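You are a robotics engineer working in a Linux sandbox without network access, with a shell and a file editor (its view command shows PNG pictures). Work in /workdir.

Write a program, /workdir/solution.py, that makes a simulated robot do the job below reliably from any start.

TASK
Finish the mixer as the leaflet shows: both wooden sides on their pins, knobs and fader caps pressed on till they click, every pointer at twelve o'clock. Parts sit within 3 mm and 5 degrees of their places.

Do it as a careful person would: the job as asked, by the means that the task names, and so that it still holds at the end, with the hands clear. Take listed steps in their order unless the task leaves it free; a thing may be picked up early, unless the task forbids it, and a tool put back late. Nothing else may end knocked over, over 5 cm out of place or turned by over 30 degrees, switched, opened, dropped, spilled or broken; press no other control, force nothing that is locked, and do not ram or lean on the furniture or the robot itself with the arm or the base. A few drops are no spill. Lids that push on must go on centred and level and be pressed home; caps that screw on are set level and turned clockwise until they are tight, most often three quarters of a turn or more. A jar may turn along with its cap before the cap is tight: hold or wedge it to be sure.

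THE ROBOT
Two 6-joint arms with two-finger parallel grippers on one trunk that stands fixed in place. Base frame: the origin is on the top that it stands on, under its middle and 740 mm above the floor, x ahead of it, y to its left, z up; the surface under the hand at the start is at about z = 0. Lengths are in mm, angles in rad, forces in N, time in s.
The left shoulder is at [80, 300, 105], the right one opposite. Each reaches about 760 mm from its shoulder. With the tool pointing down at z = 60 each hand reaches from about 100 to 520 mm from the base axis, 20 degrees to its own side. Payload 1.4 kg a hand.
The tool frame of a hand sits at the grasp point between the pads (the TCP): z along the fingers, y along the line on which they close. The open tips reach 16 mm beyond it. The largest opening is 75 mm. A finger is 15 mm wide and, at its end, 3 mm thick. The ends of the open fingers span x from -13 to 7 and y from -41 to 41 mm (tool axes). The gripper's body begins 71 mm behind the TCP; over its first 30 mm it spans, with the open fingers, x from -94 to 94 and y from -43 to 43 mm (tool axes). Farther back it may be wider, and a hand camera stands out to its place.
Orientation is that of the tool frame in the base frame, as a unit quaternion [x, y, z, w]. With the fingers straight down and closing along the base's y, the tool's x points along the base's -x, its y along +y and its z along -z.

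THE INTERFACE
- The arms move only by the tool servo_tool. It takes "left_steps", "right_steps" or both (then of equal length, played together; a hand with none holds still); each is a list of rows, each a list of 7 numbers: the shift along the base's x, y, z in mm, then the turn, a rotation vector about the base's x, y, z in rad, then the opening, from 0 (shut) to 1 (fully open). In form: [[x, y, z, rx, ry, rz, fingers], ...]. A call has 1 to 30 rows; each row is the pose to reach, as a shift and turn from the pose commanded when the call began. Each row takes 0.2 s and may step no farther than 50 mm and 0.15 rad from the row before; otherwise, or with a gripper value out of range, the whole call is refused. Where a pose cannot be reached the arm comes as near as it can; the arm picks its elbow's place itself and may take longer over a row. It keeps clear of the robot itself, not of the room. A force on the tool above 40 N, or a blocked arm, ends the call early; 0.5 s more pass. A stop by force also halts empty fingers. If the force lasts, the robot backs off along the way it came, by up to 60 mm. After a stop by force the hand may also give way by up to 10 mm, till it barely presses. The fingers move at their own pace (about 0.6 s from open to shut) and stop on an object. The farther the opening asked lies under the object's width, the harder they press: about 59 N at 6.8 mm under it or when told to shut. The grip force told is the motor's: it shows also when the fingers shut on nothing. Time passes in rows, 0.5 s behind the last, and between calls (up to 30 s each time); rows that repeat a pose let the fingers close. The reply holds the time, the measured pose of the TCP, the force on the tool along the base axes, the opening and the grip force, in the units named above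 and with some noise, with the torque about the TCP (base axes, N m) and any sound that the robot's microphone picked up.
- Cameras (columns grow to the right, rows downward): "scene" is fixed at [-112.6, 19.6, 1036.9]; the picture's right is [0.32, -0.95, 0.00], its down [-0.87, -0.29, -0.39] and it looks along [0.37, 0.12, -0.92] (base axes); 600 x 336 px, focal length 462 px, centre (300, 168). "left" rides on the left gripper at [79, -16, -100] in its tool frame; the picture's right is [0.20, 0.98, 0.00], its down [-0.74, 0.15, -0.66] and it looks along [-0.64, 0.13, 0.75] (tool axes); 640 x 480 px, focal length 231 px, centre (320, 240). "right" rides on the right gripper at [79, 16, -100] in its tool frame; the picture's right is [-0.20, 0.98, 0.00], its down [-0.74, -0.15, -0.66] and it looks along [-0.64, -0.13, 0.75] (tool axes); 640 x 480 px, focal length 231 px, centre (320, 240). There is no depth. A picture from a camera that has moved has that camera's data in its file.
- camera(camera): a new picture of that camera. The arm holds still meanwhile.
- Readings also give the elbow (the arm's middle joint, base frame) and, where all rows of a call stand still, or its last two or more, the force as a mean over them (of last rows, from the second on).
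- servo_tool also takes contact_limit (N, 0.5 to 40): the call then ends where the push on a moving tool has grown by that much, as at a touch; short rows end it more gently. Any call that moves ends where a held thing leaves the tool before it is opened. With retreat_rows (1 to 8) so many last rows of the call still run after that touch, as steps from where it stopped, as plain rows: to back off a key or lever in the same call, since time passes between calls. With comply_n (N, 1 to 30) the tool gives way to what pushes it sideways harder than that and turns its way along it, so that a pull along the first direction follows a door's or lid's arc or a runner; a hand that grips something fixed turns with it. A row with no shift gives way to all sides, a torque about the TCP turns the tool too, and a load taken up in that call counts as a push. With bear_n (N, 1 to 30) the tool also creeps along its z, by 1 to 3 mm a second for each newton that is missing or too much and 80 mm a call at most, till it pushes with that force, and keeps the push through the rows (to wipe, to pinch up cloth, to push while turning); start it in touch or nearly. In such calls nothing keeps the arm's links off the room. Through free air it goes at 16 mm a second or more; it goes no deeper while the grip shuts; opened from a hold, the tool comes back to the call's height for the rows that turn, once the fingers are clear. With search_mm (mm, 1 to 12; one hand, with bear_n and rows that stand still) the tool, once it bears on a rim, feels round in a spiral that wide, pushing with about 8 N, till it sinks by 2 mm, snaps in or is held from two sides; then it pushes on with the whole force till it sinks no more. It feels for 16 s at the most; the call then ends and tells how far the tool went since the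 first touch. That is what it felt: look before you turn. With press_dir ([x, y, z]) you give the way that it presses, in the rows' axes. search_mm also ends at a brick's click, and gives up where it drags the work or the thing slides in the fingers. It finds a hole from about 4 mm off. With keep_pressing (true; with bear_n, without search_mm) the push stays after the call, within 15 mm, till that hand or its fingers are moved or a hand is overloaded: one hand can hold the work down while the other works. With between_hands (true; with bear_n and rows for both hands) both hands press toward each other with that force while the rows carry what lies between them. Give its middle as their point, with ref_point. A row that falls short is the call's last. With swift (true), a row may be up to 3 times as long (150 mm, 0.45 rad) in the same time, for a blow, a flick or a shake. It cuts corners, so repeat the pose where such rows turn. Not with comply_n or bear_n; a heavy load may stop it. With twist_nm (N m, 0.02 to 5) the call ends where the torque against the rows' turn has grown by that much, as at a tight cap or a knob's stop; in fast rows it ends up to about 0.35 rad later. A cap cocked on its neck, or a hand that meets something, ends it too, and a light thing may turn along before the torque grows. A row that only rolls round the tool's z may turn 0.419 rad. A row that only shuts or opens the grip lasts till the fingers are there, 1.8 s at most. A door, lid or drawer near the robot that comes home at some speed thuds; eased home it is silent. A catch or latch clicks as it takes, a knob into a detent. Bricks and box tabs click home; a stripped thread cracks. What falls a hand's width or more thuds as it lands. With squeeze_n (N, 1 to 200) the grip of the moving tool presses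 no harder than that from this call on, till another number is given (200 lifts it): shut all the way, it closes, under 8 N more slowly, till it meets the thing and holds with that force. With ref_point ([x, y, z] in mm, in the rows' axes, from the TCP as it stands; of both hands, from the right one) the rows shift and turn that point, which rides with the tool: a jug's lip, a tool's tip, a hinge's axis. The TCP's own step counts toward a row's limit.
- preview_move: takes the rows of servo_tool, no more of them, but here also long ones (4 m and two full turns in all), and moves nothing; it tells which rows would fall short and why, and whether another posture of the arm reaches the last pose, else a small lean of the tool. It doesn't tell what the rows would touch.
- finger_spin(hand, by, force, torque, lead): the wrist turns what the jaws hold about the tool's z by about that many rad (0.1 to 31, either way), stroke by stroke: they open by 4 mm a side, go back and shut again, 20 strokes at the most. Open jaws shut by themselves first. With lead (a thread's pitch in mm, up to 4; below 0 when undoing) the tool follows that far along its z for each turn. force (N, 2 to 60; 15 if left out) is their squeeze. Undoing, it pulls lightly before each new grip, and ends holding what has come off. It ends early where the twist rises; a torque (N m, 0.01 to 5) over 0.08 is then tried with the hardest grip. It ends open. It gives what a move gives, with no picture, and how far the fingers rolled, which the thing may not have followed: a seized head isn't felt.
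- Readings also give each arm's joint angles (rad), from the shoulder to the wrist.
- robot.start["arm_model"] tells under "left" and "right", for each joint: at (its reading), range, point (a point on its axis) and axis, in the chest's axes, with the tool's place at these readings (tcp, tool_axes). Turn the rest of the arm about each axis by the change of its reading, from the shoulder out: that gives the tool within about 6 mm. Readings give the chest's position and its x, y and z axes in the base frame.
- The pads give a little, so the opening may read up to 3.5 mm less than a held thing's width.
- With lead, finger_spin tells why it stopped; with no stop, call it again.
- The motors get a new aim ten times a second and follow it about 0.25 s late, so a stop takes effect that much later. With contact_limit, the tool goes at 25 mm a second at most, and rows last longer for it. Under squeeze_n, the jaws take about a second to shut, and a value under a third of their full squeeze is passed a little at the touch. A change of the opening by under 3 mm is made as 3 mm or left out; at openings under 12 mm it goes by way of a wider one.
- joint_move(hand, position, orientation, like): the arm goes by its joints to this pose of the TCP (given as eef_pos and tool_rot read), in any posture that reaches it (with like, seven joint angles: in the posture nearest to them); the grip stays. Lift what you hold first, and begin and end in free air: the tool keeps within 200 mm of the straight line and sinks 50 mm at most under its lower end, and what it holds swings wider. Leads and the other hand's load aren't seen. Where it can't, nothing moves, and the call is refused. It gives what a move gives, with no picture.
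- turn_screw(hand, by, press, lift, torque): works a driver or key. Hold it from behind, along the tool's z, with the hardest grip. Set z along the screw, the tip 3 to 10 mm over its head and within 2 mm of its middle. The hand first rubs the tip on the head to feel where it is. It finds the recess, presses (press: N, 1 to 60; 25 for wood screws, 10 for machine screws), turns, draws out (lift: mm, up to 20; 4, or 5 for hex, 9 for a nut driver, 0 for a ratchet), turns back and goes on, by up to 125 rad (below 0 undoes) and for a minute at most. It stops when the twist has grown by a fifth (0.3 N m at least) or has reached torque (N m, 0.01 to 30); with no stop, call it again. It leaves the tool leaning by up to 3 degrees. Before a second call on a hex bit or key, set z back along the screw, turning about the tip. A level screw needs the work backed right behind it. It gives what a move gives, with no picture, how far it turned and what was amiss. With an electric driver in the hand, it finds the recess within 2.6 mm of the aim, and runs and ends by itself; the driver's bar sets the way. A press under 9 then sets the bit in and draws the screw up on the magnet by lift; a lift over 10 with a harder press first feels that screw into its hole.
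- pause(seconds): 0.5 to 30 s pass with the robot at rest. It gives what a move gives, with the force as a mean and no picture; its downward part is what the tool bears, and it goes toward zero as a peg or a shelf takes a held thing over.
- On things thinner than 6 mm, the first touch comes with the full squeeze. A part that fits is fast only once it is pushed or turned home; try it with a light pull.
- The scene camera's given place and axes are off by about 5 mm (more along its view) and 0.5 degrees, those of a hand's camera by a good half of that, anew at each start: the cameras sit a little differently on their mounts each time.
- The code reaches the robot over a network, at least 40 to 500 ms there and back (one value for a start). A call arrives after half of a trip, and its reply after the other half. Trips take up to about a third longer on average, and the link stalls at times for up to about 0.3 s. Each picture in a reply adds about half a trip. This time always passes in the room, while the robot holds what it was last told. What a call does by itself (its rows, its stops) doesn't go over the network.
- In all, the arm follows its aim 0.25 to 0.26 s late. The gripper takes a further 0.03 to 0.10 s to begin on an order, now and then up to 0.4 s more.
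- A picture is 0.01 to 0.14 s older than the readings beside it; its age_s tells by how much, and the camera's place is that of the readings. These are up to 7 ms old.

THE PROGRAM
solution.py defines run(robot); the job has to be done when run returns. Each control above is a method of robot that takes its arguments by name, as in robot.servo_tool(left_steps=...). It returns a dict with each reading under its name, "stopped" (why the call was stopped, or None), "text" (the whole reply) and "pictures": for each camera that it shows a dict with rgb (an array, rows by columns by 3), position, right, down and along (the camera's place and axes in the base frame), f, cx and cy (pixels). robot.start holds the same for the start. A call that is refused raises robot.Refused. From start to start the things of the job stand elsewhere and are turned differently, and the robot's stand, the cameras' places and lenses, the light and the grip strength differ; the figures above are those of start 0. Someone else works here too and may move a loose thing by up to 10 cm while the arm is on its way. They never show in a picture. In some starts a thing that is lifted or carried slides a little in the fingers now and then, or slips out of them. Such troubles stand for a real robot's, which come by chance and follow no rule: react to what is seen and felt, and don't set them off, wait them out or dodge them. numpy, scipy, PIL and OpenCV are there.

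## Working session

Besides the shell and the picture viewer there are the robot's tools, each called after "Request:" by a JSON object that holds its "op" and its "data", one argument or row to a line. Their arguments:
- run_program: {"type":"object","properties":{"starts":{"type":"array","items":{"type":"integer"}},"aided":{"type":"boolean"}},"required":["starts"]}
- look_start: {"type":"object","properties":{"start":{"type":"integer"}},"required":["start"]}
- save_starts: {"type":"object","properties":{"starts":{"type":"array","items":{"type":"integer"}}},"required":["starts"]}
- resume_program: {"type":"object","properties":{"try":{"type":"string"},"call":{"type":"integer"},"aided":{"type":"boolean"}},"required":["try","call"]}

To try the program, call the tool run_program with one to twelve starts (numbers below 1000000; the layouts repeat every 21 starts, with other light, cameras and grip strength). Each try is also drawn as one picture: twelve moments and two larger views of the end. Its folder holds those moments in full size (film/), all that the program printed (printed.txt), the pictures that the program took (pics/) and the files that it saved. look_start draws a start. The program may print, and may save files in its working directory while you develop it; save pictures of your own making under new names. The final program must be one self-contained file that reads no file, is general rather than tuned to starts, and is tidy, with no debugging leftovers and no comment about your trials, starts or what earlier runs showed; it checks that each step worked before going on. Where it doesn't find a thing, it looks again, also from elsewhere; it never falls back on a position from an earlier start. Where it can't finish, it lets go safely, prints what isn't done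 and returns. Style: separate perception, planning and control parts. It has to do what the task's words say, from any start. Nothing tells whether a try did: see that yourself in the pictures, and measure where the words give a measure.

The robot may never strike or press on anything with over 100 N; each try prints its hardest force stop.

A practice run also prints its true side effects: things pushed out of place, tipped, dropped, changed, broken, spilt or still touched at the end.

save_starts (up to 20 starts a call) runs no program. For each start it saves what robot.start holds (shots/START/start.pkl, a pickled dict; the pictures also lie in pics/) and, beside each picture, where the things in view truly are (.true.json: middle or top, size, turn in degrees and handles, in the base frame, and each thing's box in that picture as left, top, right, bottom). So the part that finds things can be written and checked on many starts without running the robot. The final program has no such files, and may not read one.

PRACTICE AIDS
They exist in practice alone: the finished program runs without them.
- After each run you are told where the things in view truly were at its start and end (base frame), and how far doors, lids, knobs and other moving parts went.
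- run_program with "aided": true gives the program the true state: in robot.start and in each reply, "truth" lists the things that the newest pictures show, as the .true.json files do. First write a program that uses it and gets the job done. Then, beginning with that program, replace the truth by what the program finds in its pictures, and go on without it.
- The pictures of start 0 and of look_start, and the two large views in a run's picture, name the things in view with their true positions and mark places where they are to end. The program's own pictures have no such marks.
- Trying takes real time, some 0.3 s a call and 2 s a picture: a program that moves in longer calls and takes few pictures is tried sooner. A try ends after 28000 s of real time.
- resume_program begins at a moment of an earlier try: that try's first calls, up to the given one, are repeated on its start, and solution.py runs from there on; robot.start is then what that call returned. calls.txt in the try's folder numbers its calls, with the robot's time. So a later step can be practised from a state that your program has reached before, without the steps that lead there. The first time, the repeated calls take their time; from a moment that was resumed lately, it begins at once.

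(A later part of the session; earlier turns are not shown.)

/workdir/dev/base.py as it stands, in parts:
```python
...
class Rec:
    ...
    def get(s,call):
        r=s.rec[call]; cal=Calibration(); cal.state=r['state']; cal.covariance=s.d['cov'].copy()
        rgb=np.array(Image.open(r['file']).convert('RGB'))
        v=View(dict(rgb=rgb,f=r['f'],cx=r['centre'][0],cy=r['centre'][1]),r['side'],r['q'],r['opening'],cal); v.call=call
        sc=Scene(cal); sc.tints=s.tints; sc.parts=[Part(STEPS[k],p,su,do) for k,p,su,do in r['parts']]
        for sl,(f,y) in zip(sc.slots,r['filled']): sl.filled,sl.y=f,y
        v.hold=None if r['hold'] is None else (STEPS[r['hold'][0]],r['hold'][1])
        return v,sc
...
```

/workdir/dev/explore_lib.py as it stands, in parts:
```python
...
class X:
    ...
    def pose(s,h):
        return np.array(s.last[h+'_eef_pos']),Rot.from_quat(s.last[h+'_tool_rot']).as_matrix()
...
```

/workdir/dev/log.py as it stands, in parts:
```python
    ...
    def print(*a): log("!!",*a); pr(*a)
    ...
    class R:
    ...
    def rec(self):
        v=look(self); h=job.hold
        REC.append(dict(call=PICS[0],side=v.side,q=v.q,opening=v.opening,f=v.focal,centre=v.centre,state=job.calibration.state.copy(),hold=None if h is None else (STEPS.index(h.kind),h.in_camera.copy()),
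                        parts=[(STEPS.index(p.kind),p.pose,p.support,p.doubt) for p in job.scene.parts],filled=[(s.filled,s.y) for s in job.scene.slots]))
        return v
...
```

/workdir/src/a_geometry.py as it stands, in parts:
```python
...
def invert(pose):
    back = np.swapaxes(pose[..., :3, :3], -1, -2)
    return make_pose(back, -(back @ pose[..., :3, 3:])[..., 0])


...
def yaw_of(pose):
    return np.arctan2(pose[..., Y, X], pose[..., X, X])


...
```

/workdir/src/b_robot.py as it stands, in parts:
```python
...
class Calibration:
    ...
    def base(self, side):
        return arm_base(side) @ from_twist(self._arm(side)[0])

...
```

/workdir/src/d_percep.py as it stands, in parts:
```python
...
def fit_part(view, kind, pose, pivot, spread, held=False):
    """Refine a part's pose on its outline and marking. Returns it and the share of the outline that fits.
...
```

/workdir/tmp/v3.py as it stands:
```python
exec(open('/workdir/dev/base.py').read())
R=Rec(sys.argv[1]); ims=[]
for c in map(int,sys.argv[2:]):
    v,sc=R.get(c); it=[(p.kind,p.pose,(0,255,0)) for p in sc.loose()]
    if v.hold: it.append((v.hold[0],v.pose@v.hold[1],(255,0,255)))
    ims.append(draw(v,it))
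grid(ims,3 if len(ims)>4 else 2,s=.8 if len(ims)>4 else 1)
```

```bash
cd /workdir; sed -n '/^105 sides/,/^192/p' runs/023_start43/log.txt | cut -c1-150; sed -n '/^31[0-9]/p;/^32[0-2]/p' runs/023_start43/log.txt | cut -c1-150; sed -n '113,119p' runs/023_start43/calls.txt | cut -c1-300
```

```text
105 sides [1, -1] parts [2, 4, 4, 1, 4, 1] 47
105 walnut side L at [256. 167.] pitch 0 open 27 cost 2.8 slot -114  241.5
110   recognise [0.6 0.6 0.6 0.6 0.6]
110   hover [ 0.   0.   0.4 -0.2 -4.9  0. ]
110   -> L at [251. 167.] pitch 0 open 27 cost 2.3 slot -114 
114   recognise []
114   recognise [0.6 0.6 0.6 0.6 0.3]
114   close 1 [ 0.   0.  -0.1  0.9  1.2  0. ]
115   down [ 0.   0.1  0.  -0.4 -0.1 -0.8] h 0.8
116   grip 15.3
117   heard None stopped stopped in row 3 (left hand): the held thing left the tool; the commanded pose is now the measured one
117   text [-0.51, -0.04, 1.74, 1.48, -0.05, 0.48] 0.0 left joints allow a turn about the tool's z of: [2.793, -1.571] | stopped in row 3 (left hand):
117 !! walnut side: stopped in row 3 (left hand): the held thing left the tool; the commanded pose is now the measured one
117   lost it [229. 167. 158.]
118 walnut side R at [ 501. -266.] pitch 12 open 34 cost 19.3 slot 114 RELAY 277.6
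122   recognise []
122   recognise [0.9 0.9 0.9 0.9 0.9]
122   hover [ 0.   0.  -0.7  2.3 -0.9  0. ]
122   -> R at [ 500. -268.] pitch 12 open 34 cost 18.7 slot 114 RELAY
126   recognise []
126   recognise [0.9 0.9 0.9 0.9 0.9]
126   close 1 [ 0.   0.   0.  -0.5  0.8  0. ]
127   down [-0.1 -0.4 -0.4 -1.1 -0.2 -3.8] h 3.9
128   grip 15.3
132   put down [180. -20.] 3.7
134 walnut side R at [180. -20.] pitch 0 open 34 cost 0.2 slot 114  310.8
136   recognise [0.8 0.8 0.8 0.8 0.8]
136   hover [ 0.   0.  -0.2  1.3  6.6  0. ]
136   -> R at [181. -13.] pitch 0 open 34 cost 0.2 slot 114 
140 !! walnut side: it is not where it was seen
141 looking around for walnut side
157 walnut side L at [207. 166.] pitch 0 open 27 cost 3.2 slot -114  357.3
160   recognise [0.8 0.8 0.8 0.8 0.8]
160   hover [ 0.   0.   0.5 -1.3 -4.1  0. ]
160   -> L at [203. 168.] pitch 0 open 34 cost 2.3 slot -114 
164   recognise [0.7 0.7 0.7 0.7 0.3]
164   close 1 [ 0.   0.  -0.2  0.9  0.8  0. ]
165   down [ 0.   0.  -0.4 -0.1 -0.3 -0.8] h 0.8
166   grip 15.3
168   hold [0.7] [ 0.   0.1 -0.5  0.3  1.1  0. ]
171   face 149 [ 0.2 -0.1 -0.1  0.2 -0.6  0.2]
171   hold [0.8] [0.  0.  0.1 0.  0.  0. ]
171   lined up [-0.2  0.5 -0.5 -0.2  0.8  2.5]
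173   engage [0. 0.] -5.8 [0. 0.] [1.  0.7]
174   lowered [ 0.1 -0.1  0.2 -0.2 -0.8 -5.9]
179   press 14 False [ 0.2 -0.9 -0.2 -2.5 -0.9  1.2] [-0.1, -0.9, 12.4]
180   eased [ 0.4 -0.9  0.  -1.7 -1.9  0.1]
180   top -0.1
182   face 143 [-0.1  0.1 -0.1  0.  -0.1 -0.4]
182   check 0.56 [ 0.   0.   1.4 -2.1  0.8  0. ]
183 walnut side R at [181. -13.] pitch 0 open 34 cost 3.8 slot 114  404.5
187   recognise [1. 1. 1. 1. 1.]
187   hover [ 0.   0.  -0.8  1.  -0.1  0. ]
187   -> R at [180. -13.] pitch 0 open 34 cost 3.2 slot 114 
191   recognise [0.9 0.9 1.  0.9 0.9]
191   close 1 [ 0.   0.   0.  -0.4  9.8  0. ]
191 !! walnut side: it has moved
192 walnut side R at [181. -23.] pitch 0 open 34 cost 3.2 slot 114  421.9
312   face 100 [ 0.   0.1  0.1 -0.4  0.6 -0.6]
312   check 0.92 [ 0.   0.   8.8  0.4 -0.4  0. ]
315   grip 16.1
316   rocked 3.0000000000000004 True [  0.1  -0.1   0.1   0.5  -0.3 -21.1]
317   rocked 5.0 True [ -0.2   0.1   0.1  -0.2  -0.6 -21.2]
317 !! red knob: a pose is out of reach
319   heard pop stopped None
321   put down [180.  20.] 4.2
113 271.5 s servo_tool
114 271.5 s camera
115 275.1 s servo_tool
116 276.3 s servo_tool
117 277.6 s servo_tool
118 277.7 s camera
119 280.5 s servo_tool
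```

```bash
cd /workdir; python3 - <<'E'
exec(open('/workdir/dev/base.py').read())
print(sorted(Rec('023_start43').rec)[44:62])
E
```

```text
[103, 105, 110, 114, 118, 122, 126, 136, 140, 143, 145, 147, 149, 151, 153, 157, 160, 164]
```

```bash
cd /workdir; python3 tmp/v3.py 023_start43 114 118 136 140 187 191
```

```text
(no output)
```

View /workdir/tmp/a.png

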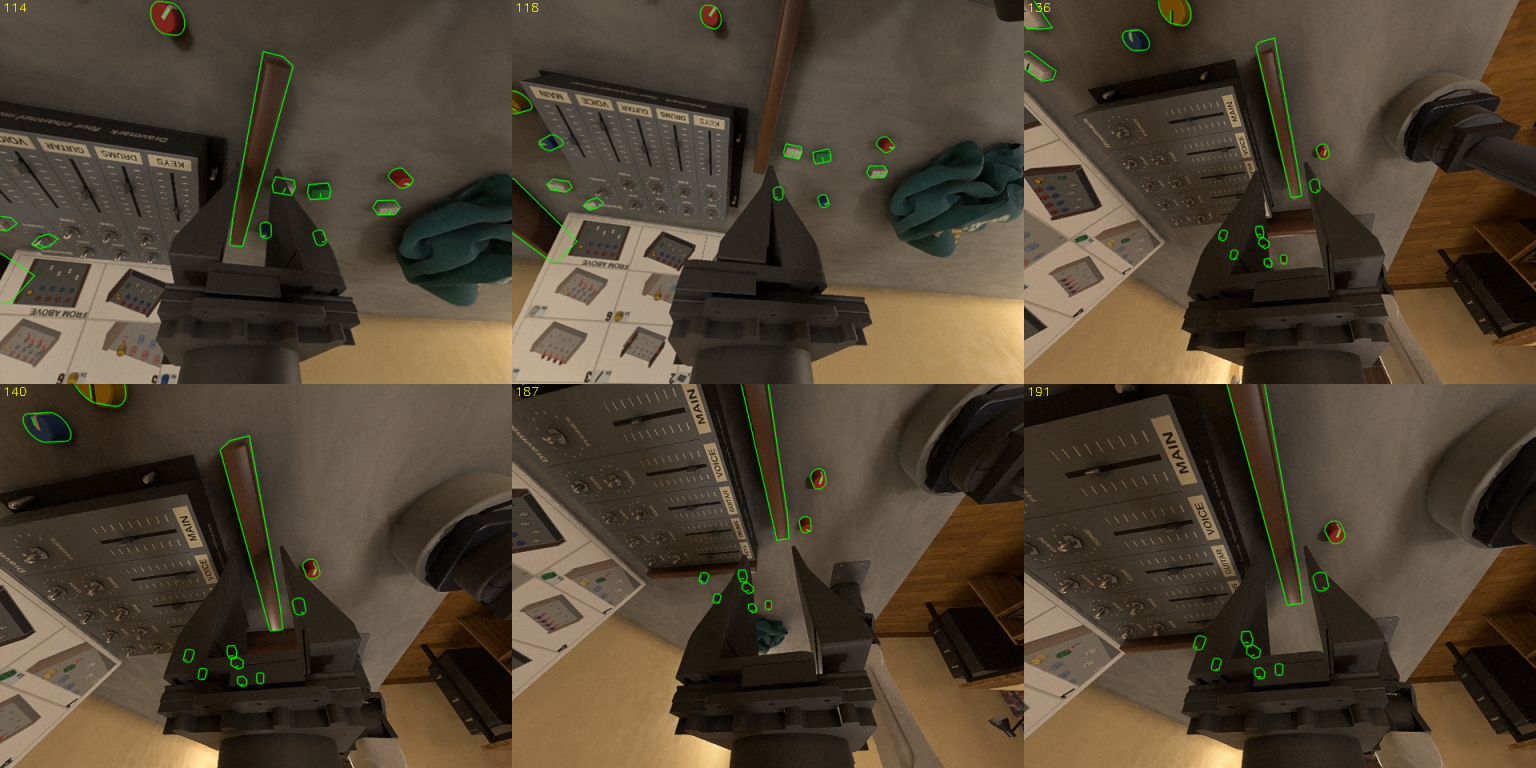

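```bash
cd /workdir; cat > tmp/h2.py <<'E'
exec(open('/workdir/dev/base.py').read())
A=[]
for run in sorted(glob.glob('runs/019_*')+glob.glob('runs/02[03]_*')):
    run=run[5:]; R=Rec(run); first=True; out=[]
    for c in sorted(R.rec):
        r=R.rec[c]
        if r['hold'] is None or r['hold'][0] not in (1,2,3): first=True; continue
        v,sc=R.get(c); k=v.hold[0]
        if first:
            p0=v.hold[1]; out.append([]); p=v.pose@p0
            q,sh=fit_part(v,k,p,p,[0.003,0.003,0.018,2.5,2.5,0.01],True); p1=invert(v.pose)@q
        if len(out[-1])<2:
            p=v.pose@p1; q,sh=fit_part(v,k,p,p,[0.003,0.003,0.2,2.5,2.5,0.01],True)
            out[-1].append(round(float(np.degrees(yaw_of(invert(v.pose@p0)@q))),1))
        first=False
    print(run,' '.join('/'.join(map(str,o)) for o in out)); A+=[o for o in out if len(o)==2]
A=np.array(A); A=A[abs(A).max(1)<8]; print(len(A),A.mean(0),A.std(0),np.corrcoef(A.T)[0,1])
E
python3 tmp/h2.py
```

```text
019_start0 -2.0/-1.9 1.5/3.6 0.6/-0.2 1.3/0.4 0.4/0.1 -1.7/0.5 1.2/0.2 0.1/-0.9 0.6/-0.1 0.2/0.3
019_start1 -0.7/1.9 -2.4/-0.8 -0.4/-1.0 1.6/0.4 4.0/3.1 4.9/10.6 -1.3/1.0 0.4 0.2/0.7 0.2/-0.2 -0.1/0.8 -4.6/-4.3 -1.0/-0.9 0.1/0.1
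019_start13 -1.2/-2.7 3.2/6.7 -1.7/-2.1 0.2/0.3 2.4/2.5 3.5/2.9 2.5/0.8 -1.1/-0.8 0.9/1.3
019_start16 1.1/0.4 0.4/-1.3 -0.8/-1.1 1.7/2.7 0.7/1.0 -0.9/4.7 -0.0/0.1 0.6/1.4 0.4/0.4
019_start5 -1.4/0.3 1.4/-1.7 -0.1/-2.2 2.4/-1.9 -0.5/2.0 1.5/3.1 1.6/3.3 -1.0/1.3 -1.0/-0.6
019_start9 0.8/1.8 2.7/2.1 -1.6/-1.0 0.6/0.3 -2.5/-1.8 -3.6/0.3 -3.0/-0.2 -4.2/-1.7 -0.8/-0.4
020_start43 2.6/-0.6 -0.9/1.7 -1.9/0.6 0.6/3.1 1.5/0.8 -0.1/2.7 -0.9/-0.3 -2.0/-1.4 0.1/-0.3
020_start58 1.2/2.0 2.0/3.7 -1.7/-1.9 -1.8/-1.1 -0.9/-2.6 0.7/2.0 0.0/0.3 -0.9/-0.6
023_start43 -0.6/-0.8 0.7/0.3 0.0/0.2 0.1/-0.2 0.9/1.9 0.5/0.3 1.5/0.8 -0.6/1.0 -0.2/-0.5
023_start58 -1.2/-1.1 0.9/1.0 -0.8/-0.3 1.0/1.4 -0.9/-1.8 -0.6/-2.3 1.2/-0.5 1.4/4.0 -0.7/-0.3
93 [0.01 0.37] [1.57 1.79] 0.5776069448267929
```

```bash
cd /workdir && ls && wc -l src/* && cat src/a_geometry.py src/b_robot.py src/c_job.py
```

```text
dev
pics
runs
shots
solution.py
src
start0
tmp
  102 src/a_geometry.py
  210 src/b_robot.py
   63 src/c_job.py
  621 src/d_percep.py
  279 src/e_plan.py
  142 src/f_control.py
  397 src/g_job.py
 1814 total
"""Finish the mixer: both wooden sides, then the knobs, then the fader caps.

The print on the mixer's faceplate is the measuring standard. The hand cameras
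calibrate the arms against it, and each part is lined up with its pin, shaft or
lever in a picture that shows both the held part and that print.

Lengths are in mm and angles in rad. A pose is a 4 x 4 matrix; most functions
take stacks of them. Sections: geometry, robot model, job model, perception,
planning, control, the job.
"""
import itertools
from contextlib import contextmanager
from dataclasses import dataclass
from functools import cached_property

import cv2
import numpy as np
from scipy import ndimage
from scipy.optimize import linear_sum_assignment
from scipy.spatial import cKDTree
from scipy.spatial.transform import Rotation

X, Y, Z = 0, 1, 2
rad = np.radians


class Fault(Exception):
    """A step did not go as planned."""


# =============================================================================
# Geometry
# =============================================================================

def shift(x=0.0, y=0.0, z=0.0):
    x, y, z = np.broadcast_arrays(x, y, z)
    pose = np.zeros(x.shape + (4, 4)) + np.eye(4)
    pose[..., X, 3], pose[..., Y, 3], pose[..., Z, 3] = x, y, z
    return pose


def turn(axis, angle):
    pose = np.zeros(np.shape(angle) + (4, 4)) + np.eye(4)
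    i, j = (axis + 1) % 3, (axis + 2) % 3
    pose[..., i, i] = pose[..., j, j] = np.cos(angle)
    pose[..., j, i], pose[..., i, j] = np.sin(angle), -np.sin(angle)
    return pose


def make_pose(rotation, position):
    pose = shift(*np.moveaxis(np.asarray(position, float), -1, 0))
    pose[..., :3, :3] = rotation
    return pose


def invert(pose):
    back = np.swapaxes(pose[..., :3, :3], -1, -2)
    return make_pose(back, -(back @ pose[..., :3, 3:])[..., 0])


def apply(pose, points):
    """Points (n x 3) moved by a pose, or by each of a stack of poses."""
    return np.asarray(points) @ np.swapaxes(pose[..., :3, :3], -1, -2) + pose[..., None, :3, 3]


def from_twist(twist):
    """The pose of a rotation vector followed by a shift (six numbers)."""
    twist = np.array(twist, float)
    return make_pose(Rotation.from_rotvec(twist[..., :3]).as_matrix(), twist[..., 3:])


def to_twist(pose):
    rotation = Rotation.from_matrix(pose[..., :3, :3]).as_rotvec()
    return np.concatenate([rotation, pose[..., :3, 3]], -1)


def wrap(angle, period=2 * np.pi):
    return (angle + period / 2) % period - period / 2


def yaw_of(pose):
    return np.arctan2(pose[..., Y, X], pose[..., X, X])


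def norm(vectors):
    return np.linalg.norm(vectors, axis=-1)


def ring(radius, z, count=40):
    angles = np.arange(count) * 2 * np.pi / count
    return np.c_[radius * np.cos(angles), radius * np.sin(angles), np.full(count, z)]


def rectangle(half_x, half_y, z):
    return np.array([[half_x, half_y, z], [-half_x, half_y, z],
                     [-half_x, -half_y, z], [half_x, -half_y, z]], float)


def lattice(*axes):
    """Every combination of the given values, one per row."""
    return np.stack(np.meshgrid(*axes, indexing="ij"), -1).reshape(-1, len(axes)).astype(float)


# =============================================================================
# Robot model
# =============================================================================

SIDES = {"left": 1, "right": -1}
JOINT_LOW = np.array([-2.583, -1.536, 0.30, -1.536, -1.536, -2.059])
JOINT_HIGH = np.array([2.583, 2.059, 3.054, 1.536, 1.536, 2.059])
SHOULDER_OUT, UPPER_ARM, FOREARM, WRIST_LINK = 20.0, 264.0, (245.0, 60.0), 74.0
DOWN = turn(Y, np.pi)
FLANGE = shift(-44.0, 0, -166.3) @ DOWN
LINK_WEIGHTS = ((1, (0, 0, 132), 14.7), (2, (122, 0, 30), 9.8), (3, (0, 0, -37), 4.4),
                (4, (0, 0, 0), 3.9), (5, (-5, 0, -70), 7.8))    # link, centre, N
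JOINT_STIFFNESS = np.array([80, 80, 80, 10, 10, 10])           # N m per rad
POLE = np.array([-15.0, 0.0])
FULL_OPENING = 75.0
FINGERTIP = 16.0
FINGER_SECTIONS = ((16, -7, 3), (-10, -28, 7), (-30, -46, 16), (-52, -68, 25),
                   (-70, -94, 25))                              # z, back edge x, thickness
FINGER_FRONT = 6.0


def arm_base(side):
    return shift(60.0, 300.0 * side, 105.0)


def link_frames(q):
    """The frames of the six links and of the tool, relative to the arm's base."""
    q = np.moveaxis(np.asarray(q, float), -1, 0)
    steps = (turn(Z, q[0]), shift(SHOULDER_OUT) @ turn(Y, q[1]),
             shift(z=UPPER_ARM) @ turn(Y, q[2] - np.pi / 2),
             shift(FOREARM[0], 0, FOREARM[1]) @ turn(Y, q[3] - np.pi / 2),
             shift(z=-WRIST_LINK) @ turn(X, q[4]), turn(Z, q[5]), FLANGE)
    return list(itertools.accumulate(steps, np.matmul))


def forward(q):
    return link_frames(q)[-1]


def inverse(tool):
    """Joint angles for a tool pose relative to the arm's base; NaN if out of reach."""
    wrist = tool @ invert(FLANGE)
    x, y, z = np.moveaxis(wrist[..., :3, 3], -1, 0)
    swing = np.arctan2(y, x)
    rest = turn(Z, -swing) @ wrist
    pitch = np.arctan2(rest[..., 0, 2], rest[..., 2, 2])
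    lean = -np.arcsin(np.clip(rest[..., 1, 2], -1, 1))
    roll = np.arctan2(rest[..., 1, 0], rest[..., 1, 1])
    out = np.hypot(x, y) - SHOULDER_OUT + WRIST_LINK * np.sin(pitch)
    up = z + WRIST_LINK * np.cos(pitch)
    forearm = np.hypot(*FOREARM)
    cosine = (out ** 2 + up ** 2 - UPPER_ARM ** 2 - forearm ** 2) / (2 * UPPER_ARM * forearm)
    bend = np.arccos(np.where(abs(cosine) < 1, cosine, np.nan))
    shoulder = np.arctan2(out, up) - np.arctan2(forearm * np.sin(bend), UPPER_ARM + forearm * np.cos(bend))
    elbow = bend + np.arctan2(FOREARM[1], FOREARM[0])
    return np.stack([swing, shoulder, elbow, pitch + np.pi - shoulder - elbow, lean, roll], -1)


def joint_margin(q):
    """How far the joints are from their nearest limit; negative if out of reach."""
    return np.nan_to_num(np.minimum(q - JOINT_LOW, JOINT_HIGH - q).min(-1), nan=-1.0)


def gravity_torques(q, weights=LINK_WEIGHTS):
    frames = link_frames(q)
    torques = np.zeros(np.shape(q))
    for link, centre, weight in weights:
        point = apply(frames[link], [centre])[..., 0, :]
        for joint, axis in enumerate((Z, Y, Y, Y, X, Z)[:link + 1]):
            arm, along = point - frames[joint][..., :3, 3], frames[joint][..., :3, axis]
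            torques[..., joint] += weight * (arm[..., X] * along[..., Y] - arm[..., Y] * along[..., X]) / 1000
    return torques


def tool_attitude(heading, pitch=0.0):
    """Fingers down with the camera looking along the heading, then pitched forward."""
    return turn(Z, heading) @ turn(Y, -np.asarray(pitch)) @ DOWN


def camera_mount(side):
    axes = np.array([[0.203 * side, -0.739, -0.642], [0.979, 0.154 * side, 0.133 * side], [0, -0.656, 0.755]])
    return make_pose(Rotation.from_matrix(axes).as_matrix(), [78.5, -16.2 * side, -100.5])


def finger_corners(opening, side):
    """Corners of one finger in the tool frame, four for each cross-section."""
    return np.array([[(x, side * (opening / 2 + t), z) for x in (back, FINGER_FRONT) for t in (0, thick)]
                     for z, back, thick in FINGER_SECTIONS], float)


def hand_points(opening, side):
    """Points on the hand's surface in the tool frame, for collision checks."""
    points = []
    for finger in SIDES.values():
        corners = finger_corners(opening, finger)
        corners = np.concatenate([corners, (corners[:, 1:2] + corners[:, 3:]) / 2], 1)
        points += [np.linspace(a, b, 4, endpoint=False).reshape(-1, 3) for a, b in zip(corners, corners[1:])]
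    half = max(43.0, opening / 2 + 25)
    points.append(lattice(np.linspace(-94, 6, 6), np.linspace(-half, half, 5), [-71]))
    points.append(lattice([-94, -44, 6], [-half, half], [-101]))
    points.append(lattice([66, 100], np.array([-15, 15]) - 16 * side, [-95, -128]))
    points += [ring(32, z, 8) + [-44, 0, 0] for z in (-135, -170)]
    return np.vstack(points)


def wrist_points(q):
    """Points around the wrist motors and under the forearm, relative to the arm's base."""
    frames = link_frames(q)
    return np.concatenate([apply(frames[3], lattice([-40, 72], [-35, 35], [-100, -35, 30])),
                           apply(frames[2], lattice([90, 150, 210], [-35, 35], [25]))], -2)


def body_clearance(points):
    """For each set of points, the rough gap to the zones that the robot keeps free around its bases and pole."""
    gaps = [norm(points[..., :2] - POLE) - 45]
    for side in SIDES.values():
        local = abs(points - arm_base(side)[:3, 3] * [1, 1, 0])
        gaps.append(norm(np.maximum(local - [7, 77, 40], 0)) - 37)
        gaps.append(np.hypot(norm(local[..., :2]), np.maximum(local[..., Z] - 130, 0)) - 59)
    return np.min(gaps, (0, -1))


def pole_clearance(side, q):
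    """For each posture, how much nearer the robot lets forearm and wrist come to its pole."""
    spine = apply(arm_base(side) @ link_frames(q)[2], np.linspace(0, [FOREARM[0], 0, FOREARM[1]], 7))
    return norm(spine[..., :2] - POLE).min(-1) - 108


class Calibration:
    """Kalman filter for where the arms and the mixer truly are.

    For each arm the state holds the pose of its base, joint offsets, joint sag
    under gravity and the pose of the camera on its mount. The mixer's x, y and
    yaw come last.
    """

    ARM_SPREAD = np.r_[[0.02] * 3, [5.0] * 3, 0.02, 0.02, 0.02, 0.03, 0.04, 0.03,
                       0, 0.0015, 0.002, 0.005, 0.015, 0, [0.006] * 3, 2.0, 2.0, 3.5]
    SIZE = len(ARM_SPREAD)
    JOINT_NOISE = np.array([1.5, 1.0, 1.0, 1.2, 1.2, 1.2]) * 1e-3

    def __init__(self):
        self.state = np.zeros(2 * self.SIZE + 3)
        self.covariance = np.diag(np.r_[self.ARM_SPREAD, self.ARM_SPREAD, 0, 0, 0] ** 2)

    def _first(self, side):
        return 0 if side > 0 else self.SIZE

    def _arm(self, side, state=None):
        state = self.state if state is None else state
        return np.split(state[..., self._first(side):self._first(side) + self.SIZE], 4, -1)

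    def base(self, side):
        return arm_base(side) @ from_twist(self._arm(side)[0])

    def tool(self, side, q, state=None):
        """The true tool pose at these joint readings."""
        base, offsets, sag, _ = self._arm(side, state)
        return arm_base(side) @ from_twist(base) @ forward(q + offsets + sag * gravity_torques(q))

    def eye(self, side, state=None):
        """The camera's pose in the tool frame."""
        return camera_mount(side) @ from_twist(self._arm(side, state)[3])

    def camera(self, side, q, state=None):
        return self.tool(side, q, state) @ self.eye(side, state)

    def face(self, state=None):
        """The pose of the mixer's faceplate."""
        x, y, yaw = np.moveaxis((self.state if state is None else state)[..., -3:], -1, 0)
        return shift(x, y, FACE_HEIGHT) @ turn(Z, yaw)

    def joints(self, side, tool):
        """The joint readings at which the tool truly has this pose."""
        _, offsets, sag, _ = self._arm(side)
        unsagged = inverse(invert(self.base(side)) @ tool) - offsets
        return unsagged - sag * gravity_torques(unsagged - sag * gravity_torques(unsagged))

    def set_mixer(self, pose):
        """Forget where the mixer was, and start from this rough pose."""
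        self.state[-3:] = pose[X, 3], pose[Y, 3], yaw_of(pose)
        self.covariance[-3:] = self.covariance[:, -3:] = 0
        self.covariance[-3:, -3:] = np.diag([30.0, 30.0, 0.2]) ** 2

    def _correct(self, side, errors_of, noise):
        """One iterated Kalman step on a measurement's errors, given as a function of states."""
        state, step = self.state, 1e-5
        for _ in range(3):
            errors = errors_of(np.vstack([state, state + step * np.eye(len(state))]))
            slope = (errors[1:] - errors[0]).T / step
            by_joint = slope[:, self._first(side) + 6:self._first(side) + 12] * self.JOINT_NOISE
            spread = slope @ self.covariance @ slope.T + by_joint @ by_joint.T + noise
            surprise = np.linalg.solve(spread, errors[0] + slope @ (self.state - state))
            state = self.state - self.covariance @ slope.T @ surprise
        gain = self.covariance @ slope.T
        self.state, self.covariance = state, self.covariance - gain @ np.linalg.solve(spread, gain.T)
        return surprise

    def note_face(self, side, q, seen, seen_covariance):
        """Take in the faceplate's pose as a camera saw it; returns that pose, refined."""
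        def errors_of(states):
            return to_twist(invert(self.camera(side, q, states)) @ self.face(states) @ invert(seen))

        self.covariance[-3:, -3:] += np.diag([0.15, 0.15, 0.0005]) ** 2
        return from_twist(seen_covariance @ self._correct(side, errors_of, seen_covariance)) @ seen

    def note_touch(self, side, q, point, height, spread):
        """Take in that a point of the tool frame rests on something at this height."""
        self._correct(side, lambda states: apply(self.tool(side, q, states), [point])[..., Z] - height, spread ** 2)


# =============================================================================
# Job model. The faceplate frame has x to the right, y toward twelve o'clock
# and z up. A part's frame lies in the middle of its underside; a knob's pointer
# and the long edges of caps and sides run along y.
# =============================================================================

FACE_HEIGHT = 48.0
FACE_HALF = (105.0, 95.0)
PLATE_HALF = (122.5, 95.0)
CHANNELS = (-82.0, -42.0, -2.0, 38.0, 80.0)
KNOB_ROWS = {"red": [(x, 68.0) for x in CHANNELS[:4]], "blue": [(x, 26.0) for x in CHANNELS[:4]],
             "yellow": [(CHANNELS[4], 47.0)]}
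FADER_TRAVEL = (-76.0, -10.0)
TICK_PITCH = 7.5
BLADE_HALF = 4.0


def printed_marks():
    """Centres of the ticks beside the faders and of the dots around the shafts."""
    marks = [(x + side * 10.5, -73 + TICK_PITCH * k) for x in CHANNELS for side in (-1, 1) for k in range(9)]
    for colour, shafts in KNOB_ROWS.items():
        radius = 16.5 if colour == "yellow" else 13.5
        marks += [(x + radius * np.sin(a), y + radius * np.cos(a))
                  for x, y in shafts for a in rad(27) * np.arange(-5, 6)]
    return np.c_[marks, np.zeros(len(marks))]


MARKS = printed_marks()


@dataclass(eq=False)
class Kind:
    """A sort of part. Its places are on the faceplate; a cap's y is where its lever is found."""
    colour: str
    form: str
    corners: np.ndarray
    places: list
    entry: float        # height of its underside over the faceplate when it meets its pin, shaft or lever
    seat: float         # the same when it is home

    def __post_init__(self):
        self.name = f"{self.colour} {self.form}"
        self.half = abs(self.corners).max(0) * [1, 1, 0.5]
        self.height = 2 * self.half[Z]
        self.period = 2 * np.pi if self.form == "knob" else np.pi


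def knob(colour, radius):
    corners = np.vstack([ring(radius + 0.1, 0), ring(radius - 0.8, 17.2), ring(radius - 1.6, 18)])
    return Kind(colour, "knob", corners, KNOB_ROWS[colour], 12.5, 1.5)


def cap(colour, channels):
    corners = np.vstack([rectangle(7, 12, 0), rectangle(6.5, 11.5, 13.4), rectangle(5.9, 10.9, 14)])
    return Kind(colour, "cap", corners, [(x, np.mean(FADER_TRAVEL)) for x in channels], 10.0, 1.5)


SIDE_PANEL = Kind("walnut", "side", np.vstack([rectangle(8, 95, 0), rectangle(8, 95, 52.5), rectangle(6.5, 93.5, 54)]),
                  [(-114.0, 0.0), (114.0, 0.0)], -20.0, -42.5)
STEPS = (SIDE_PANEL, knob("red", 8.5), knob("blue", 8.5), knob("yellow", 11.5),
         cap("white", CHANNELS[:4]), cap("green", CHANNELS[4:]))
```

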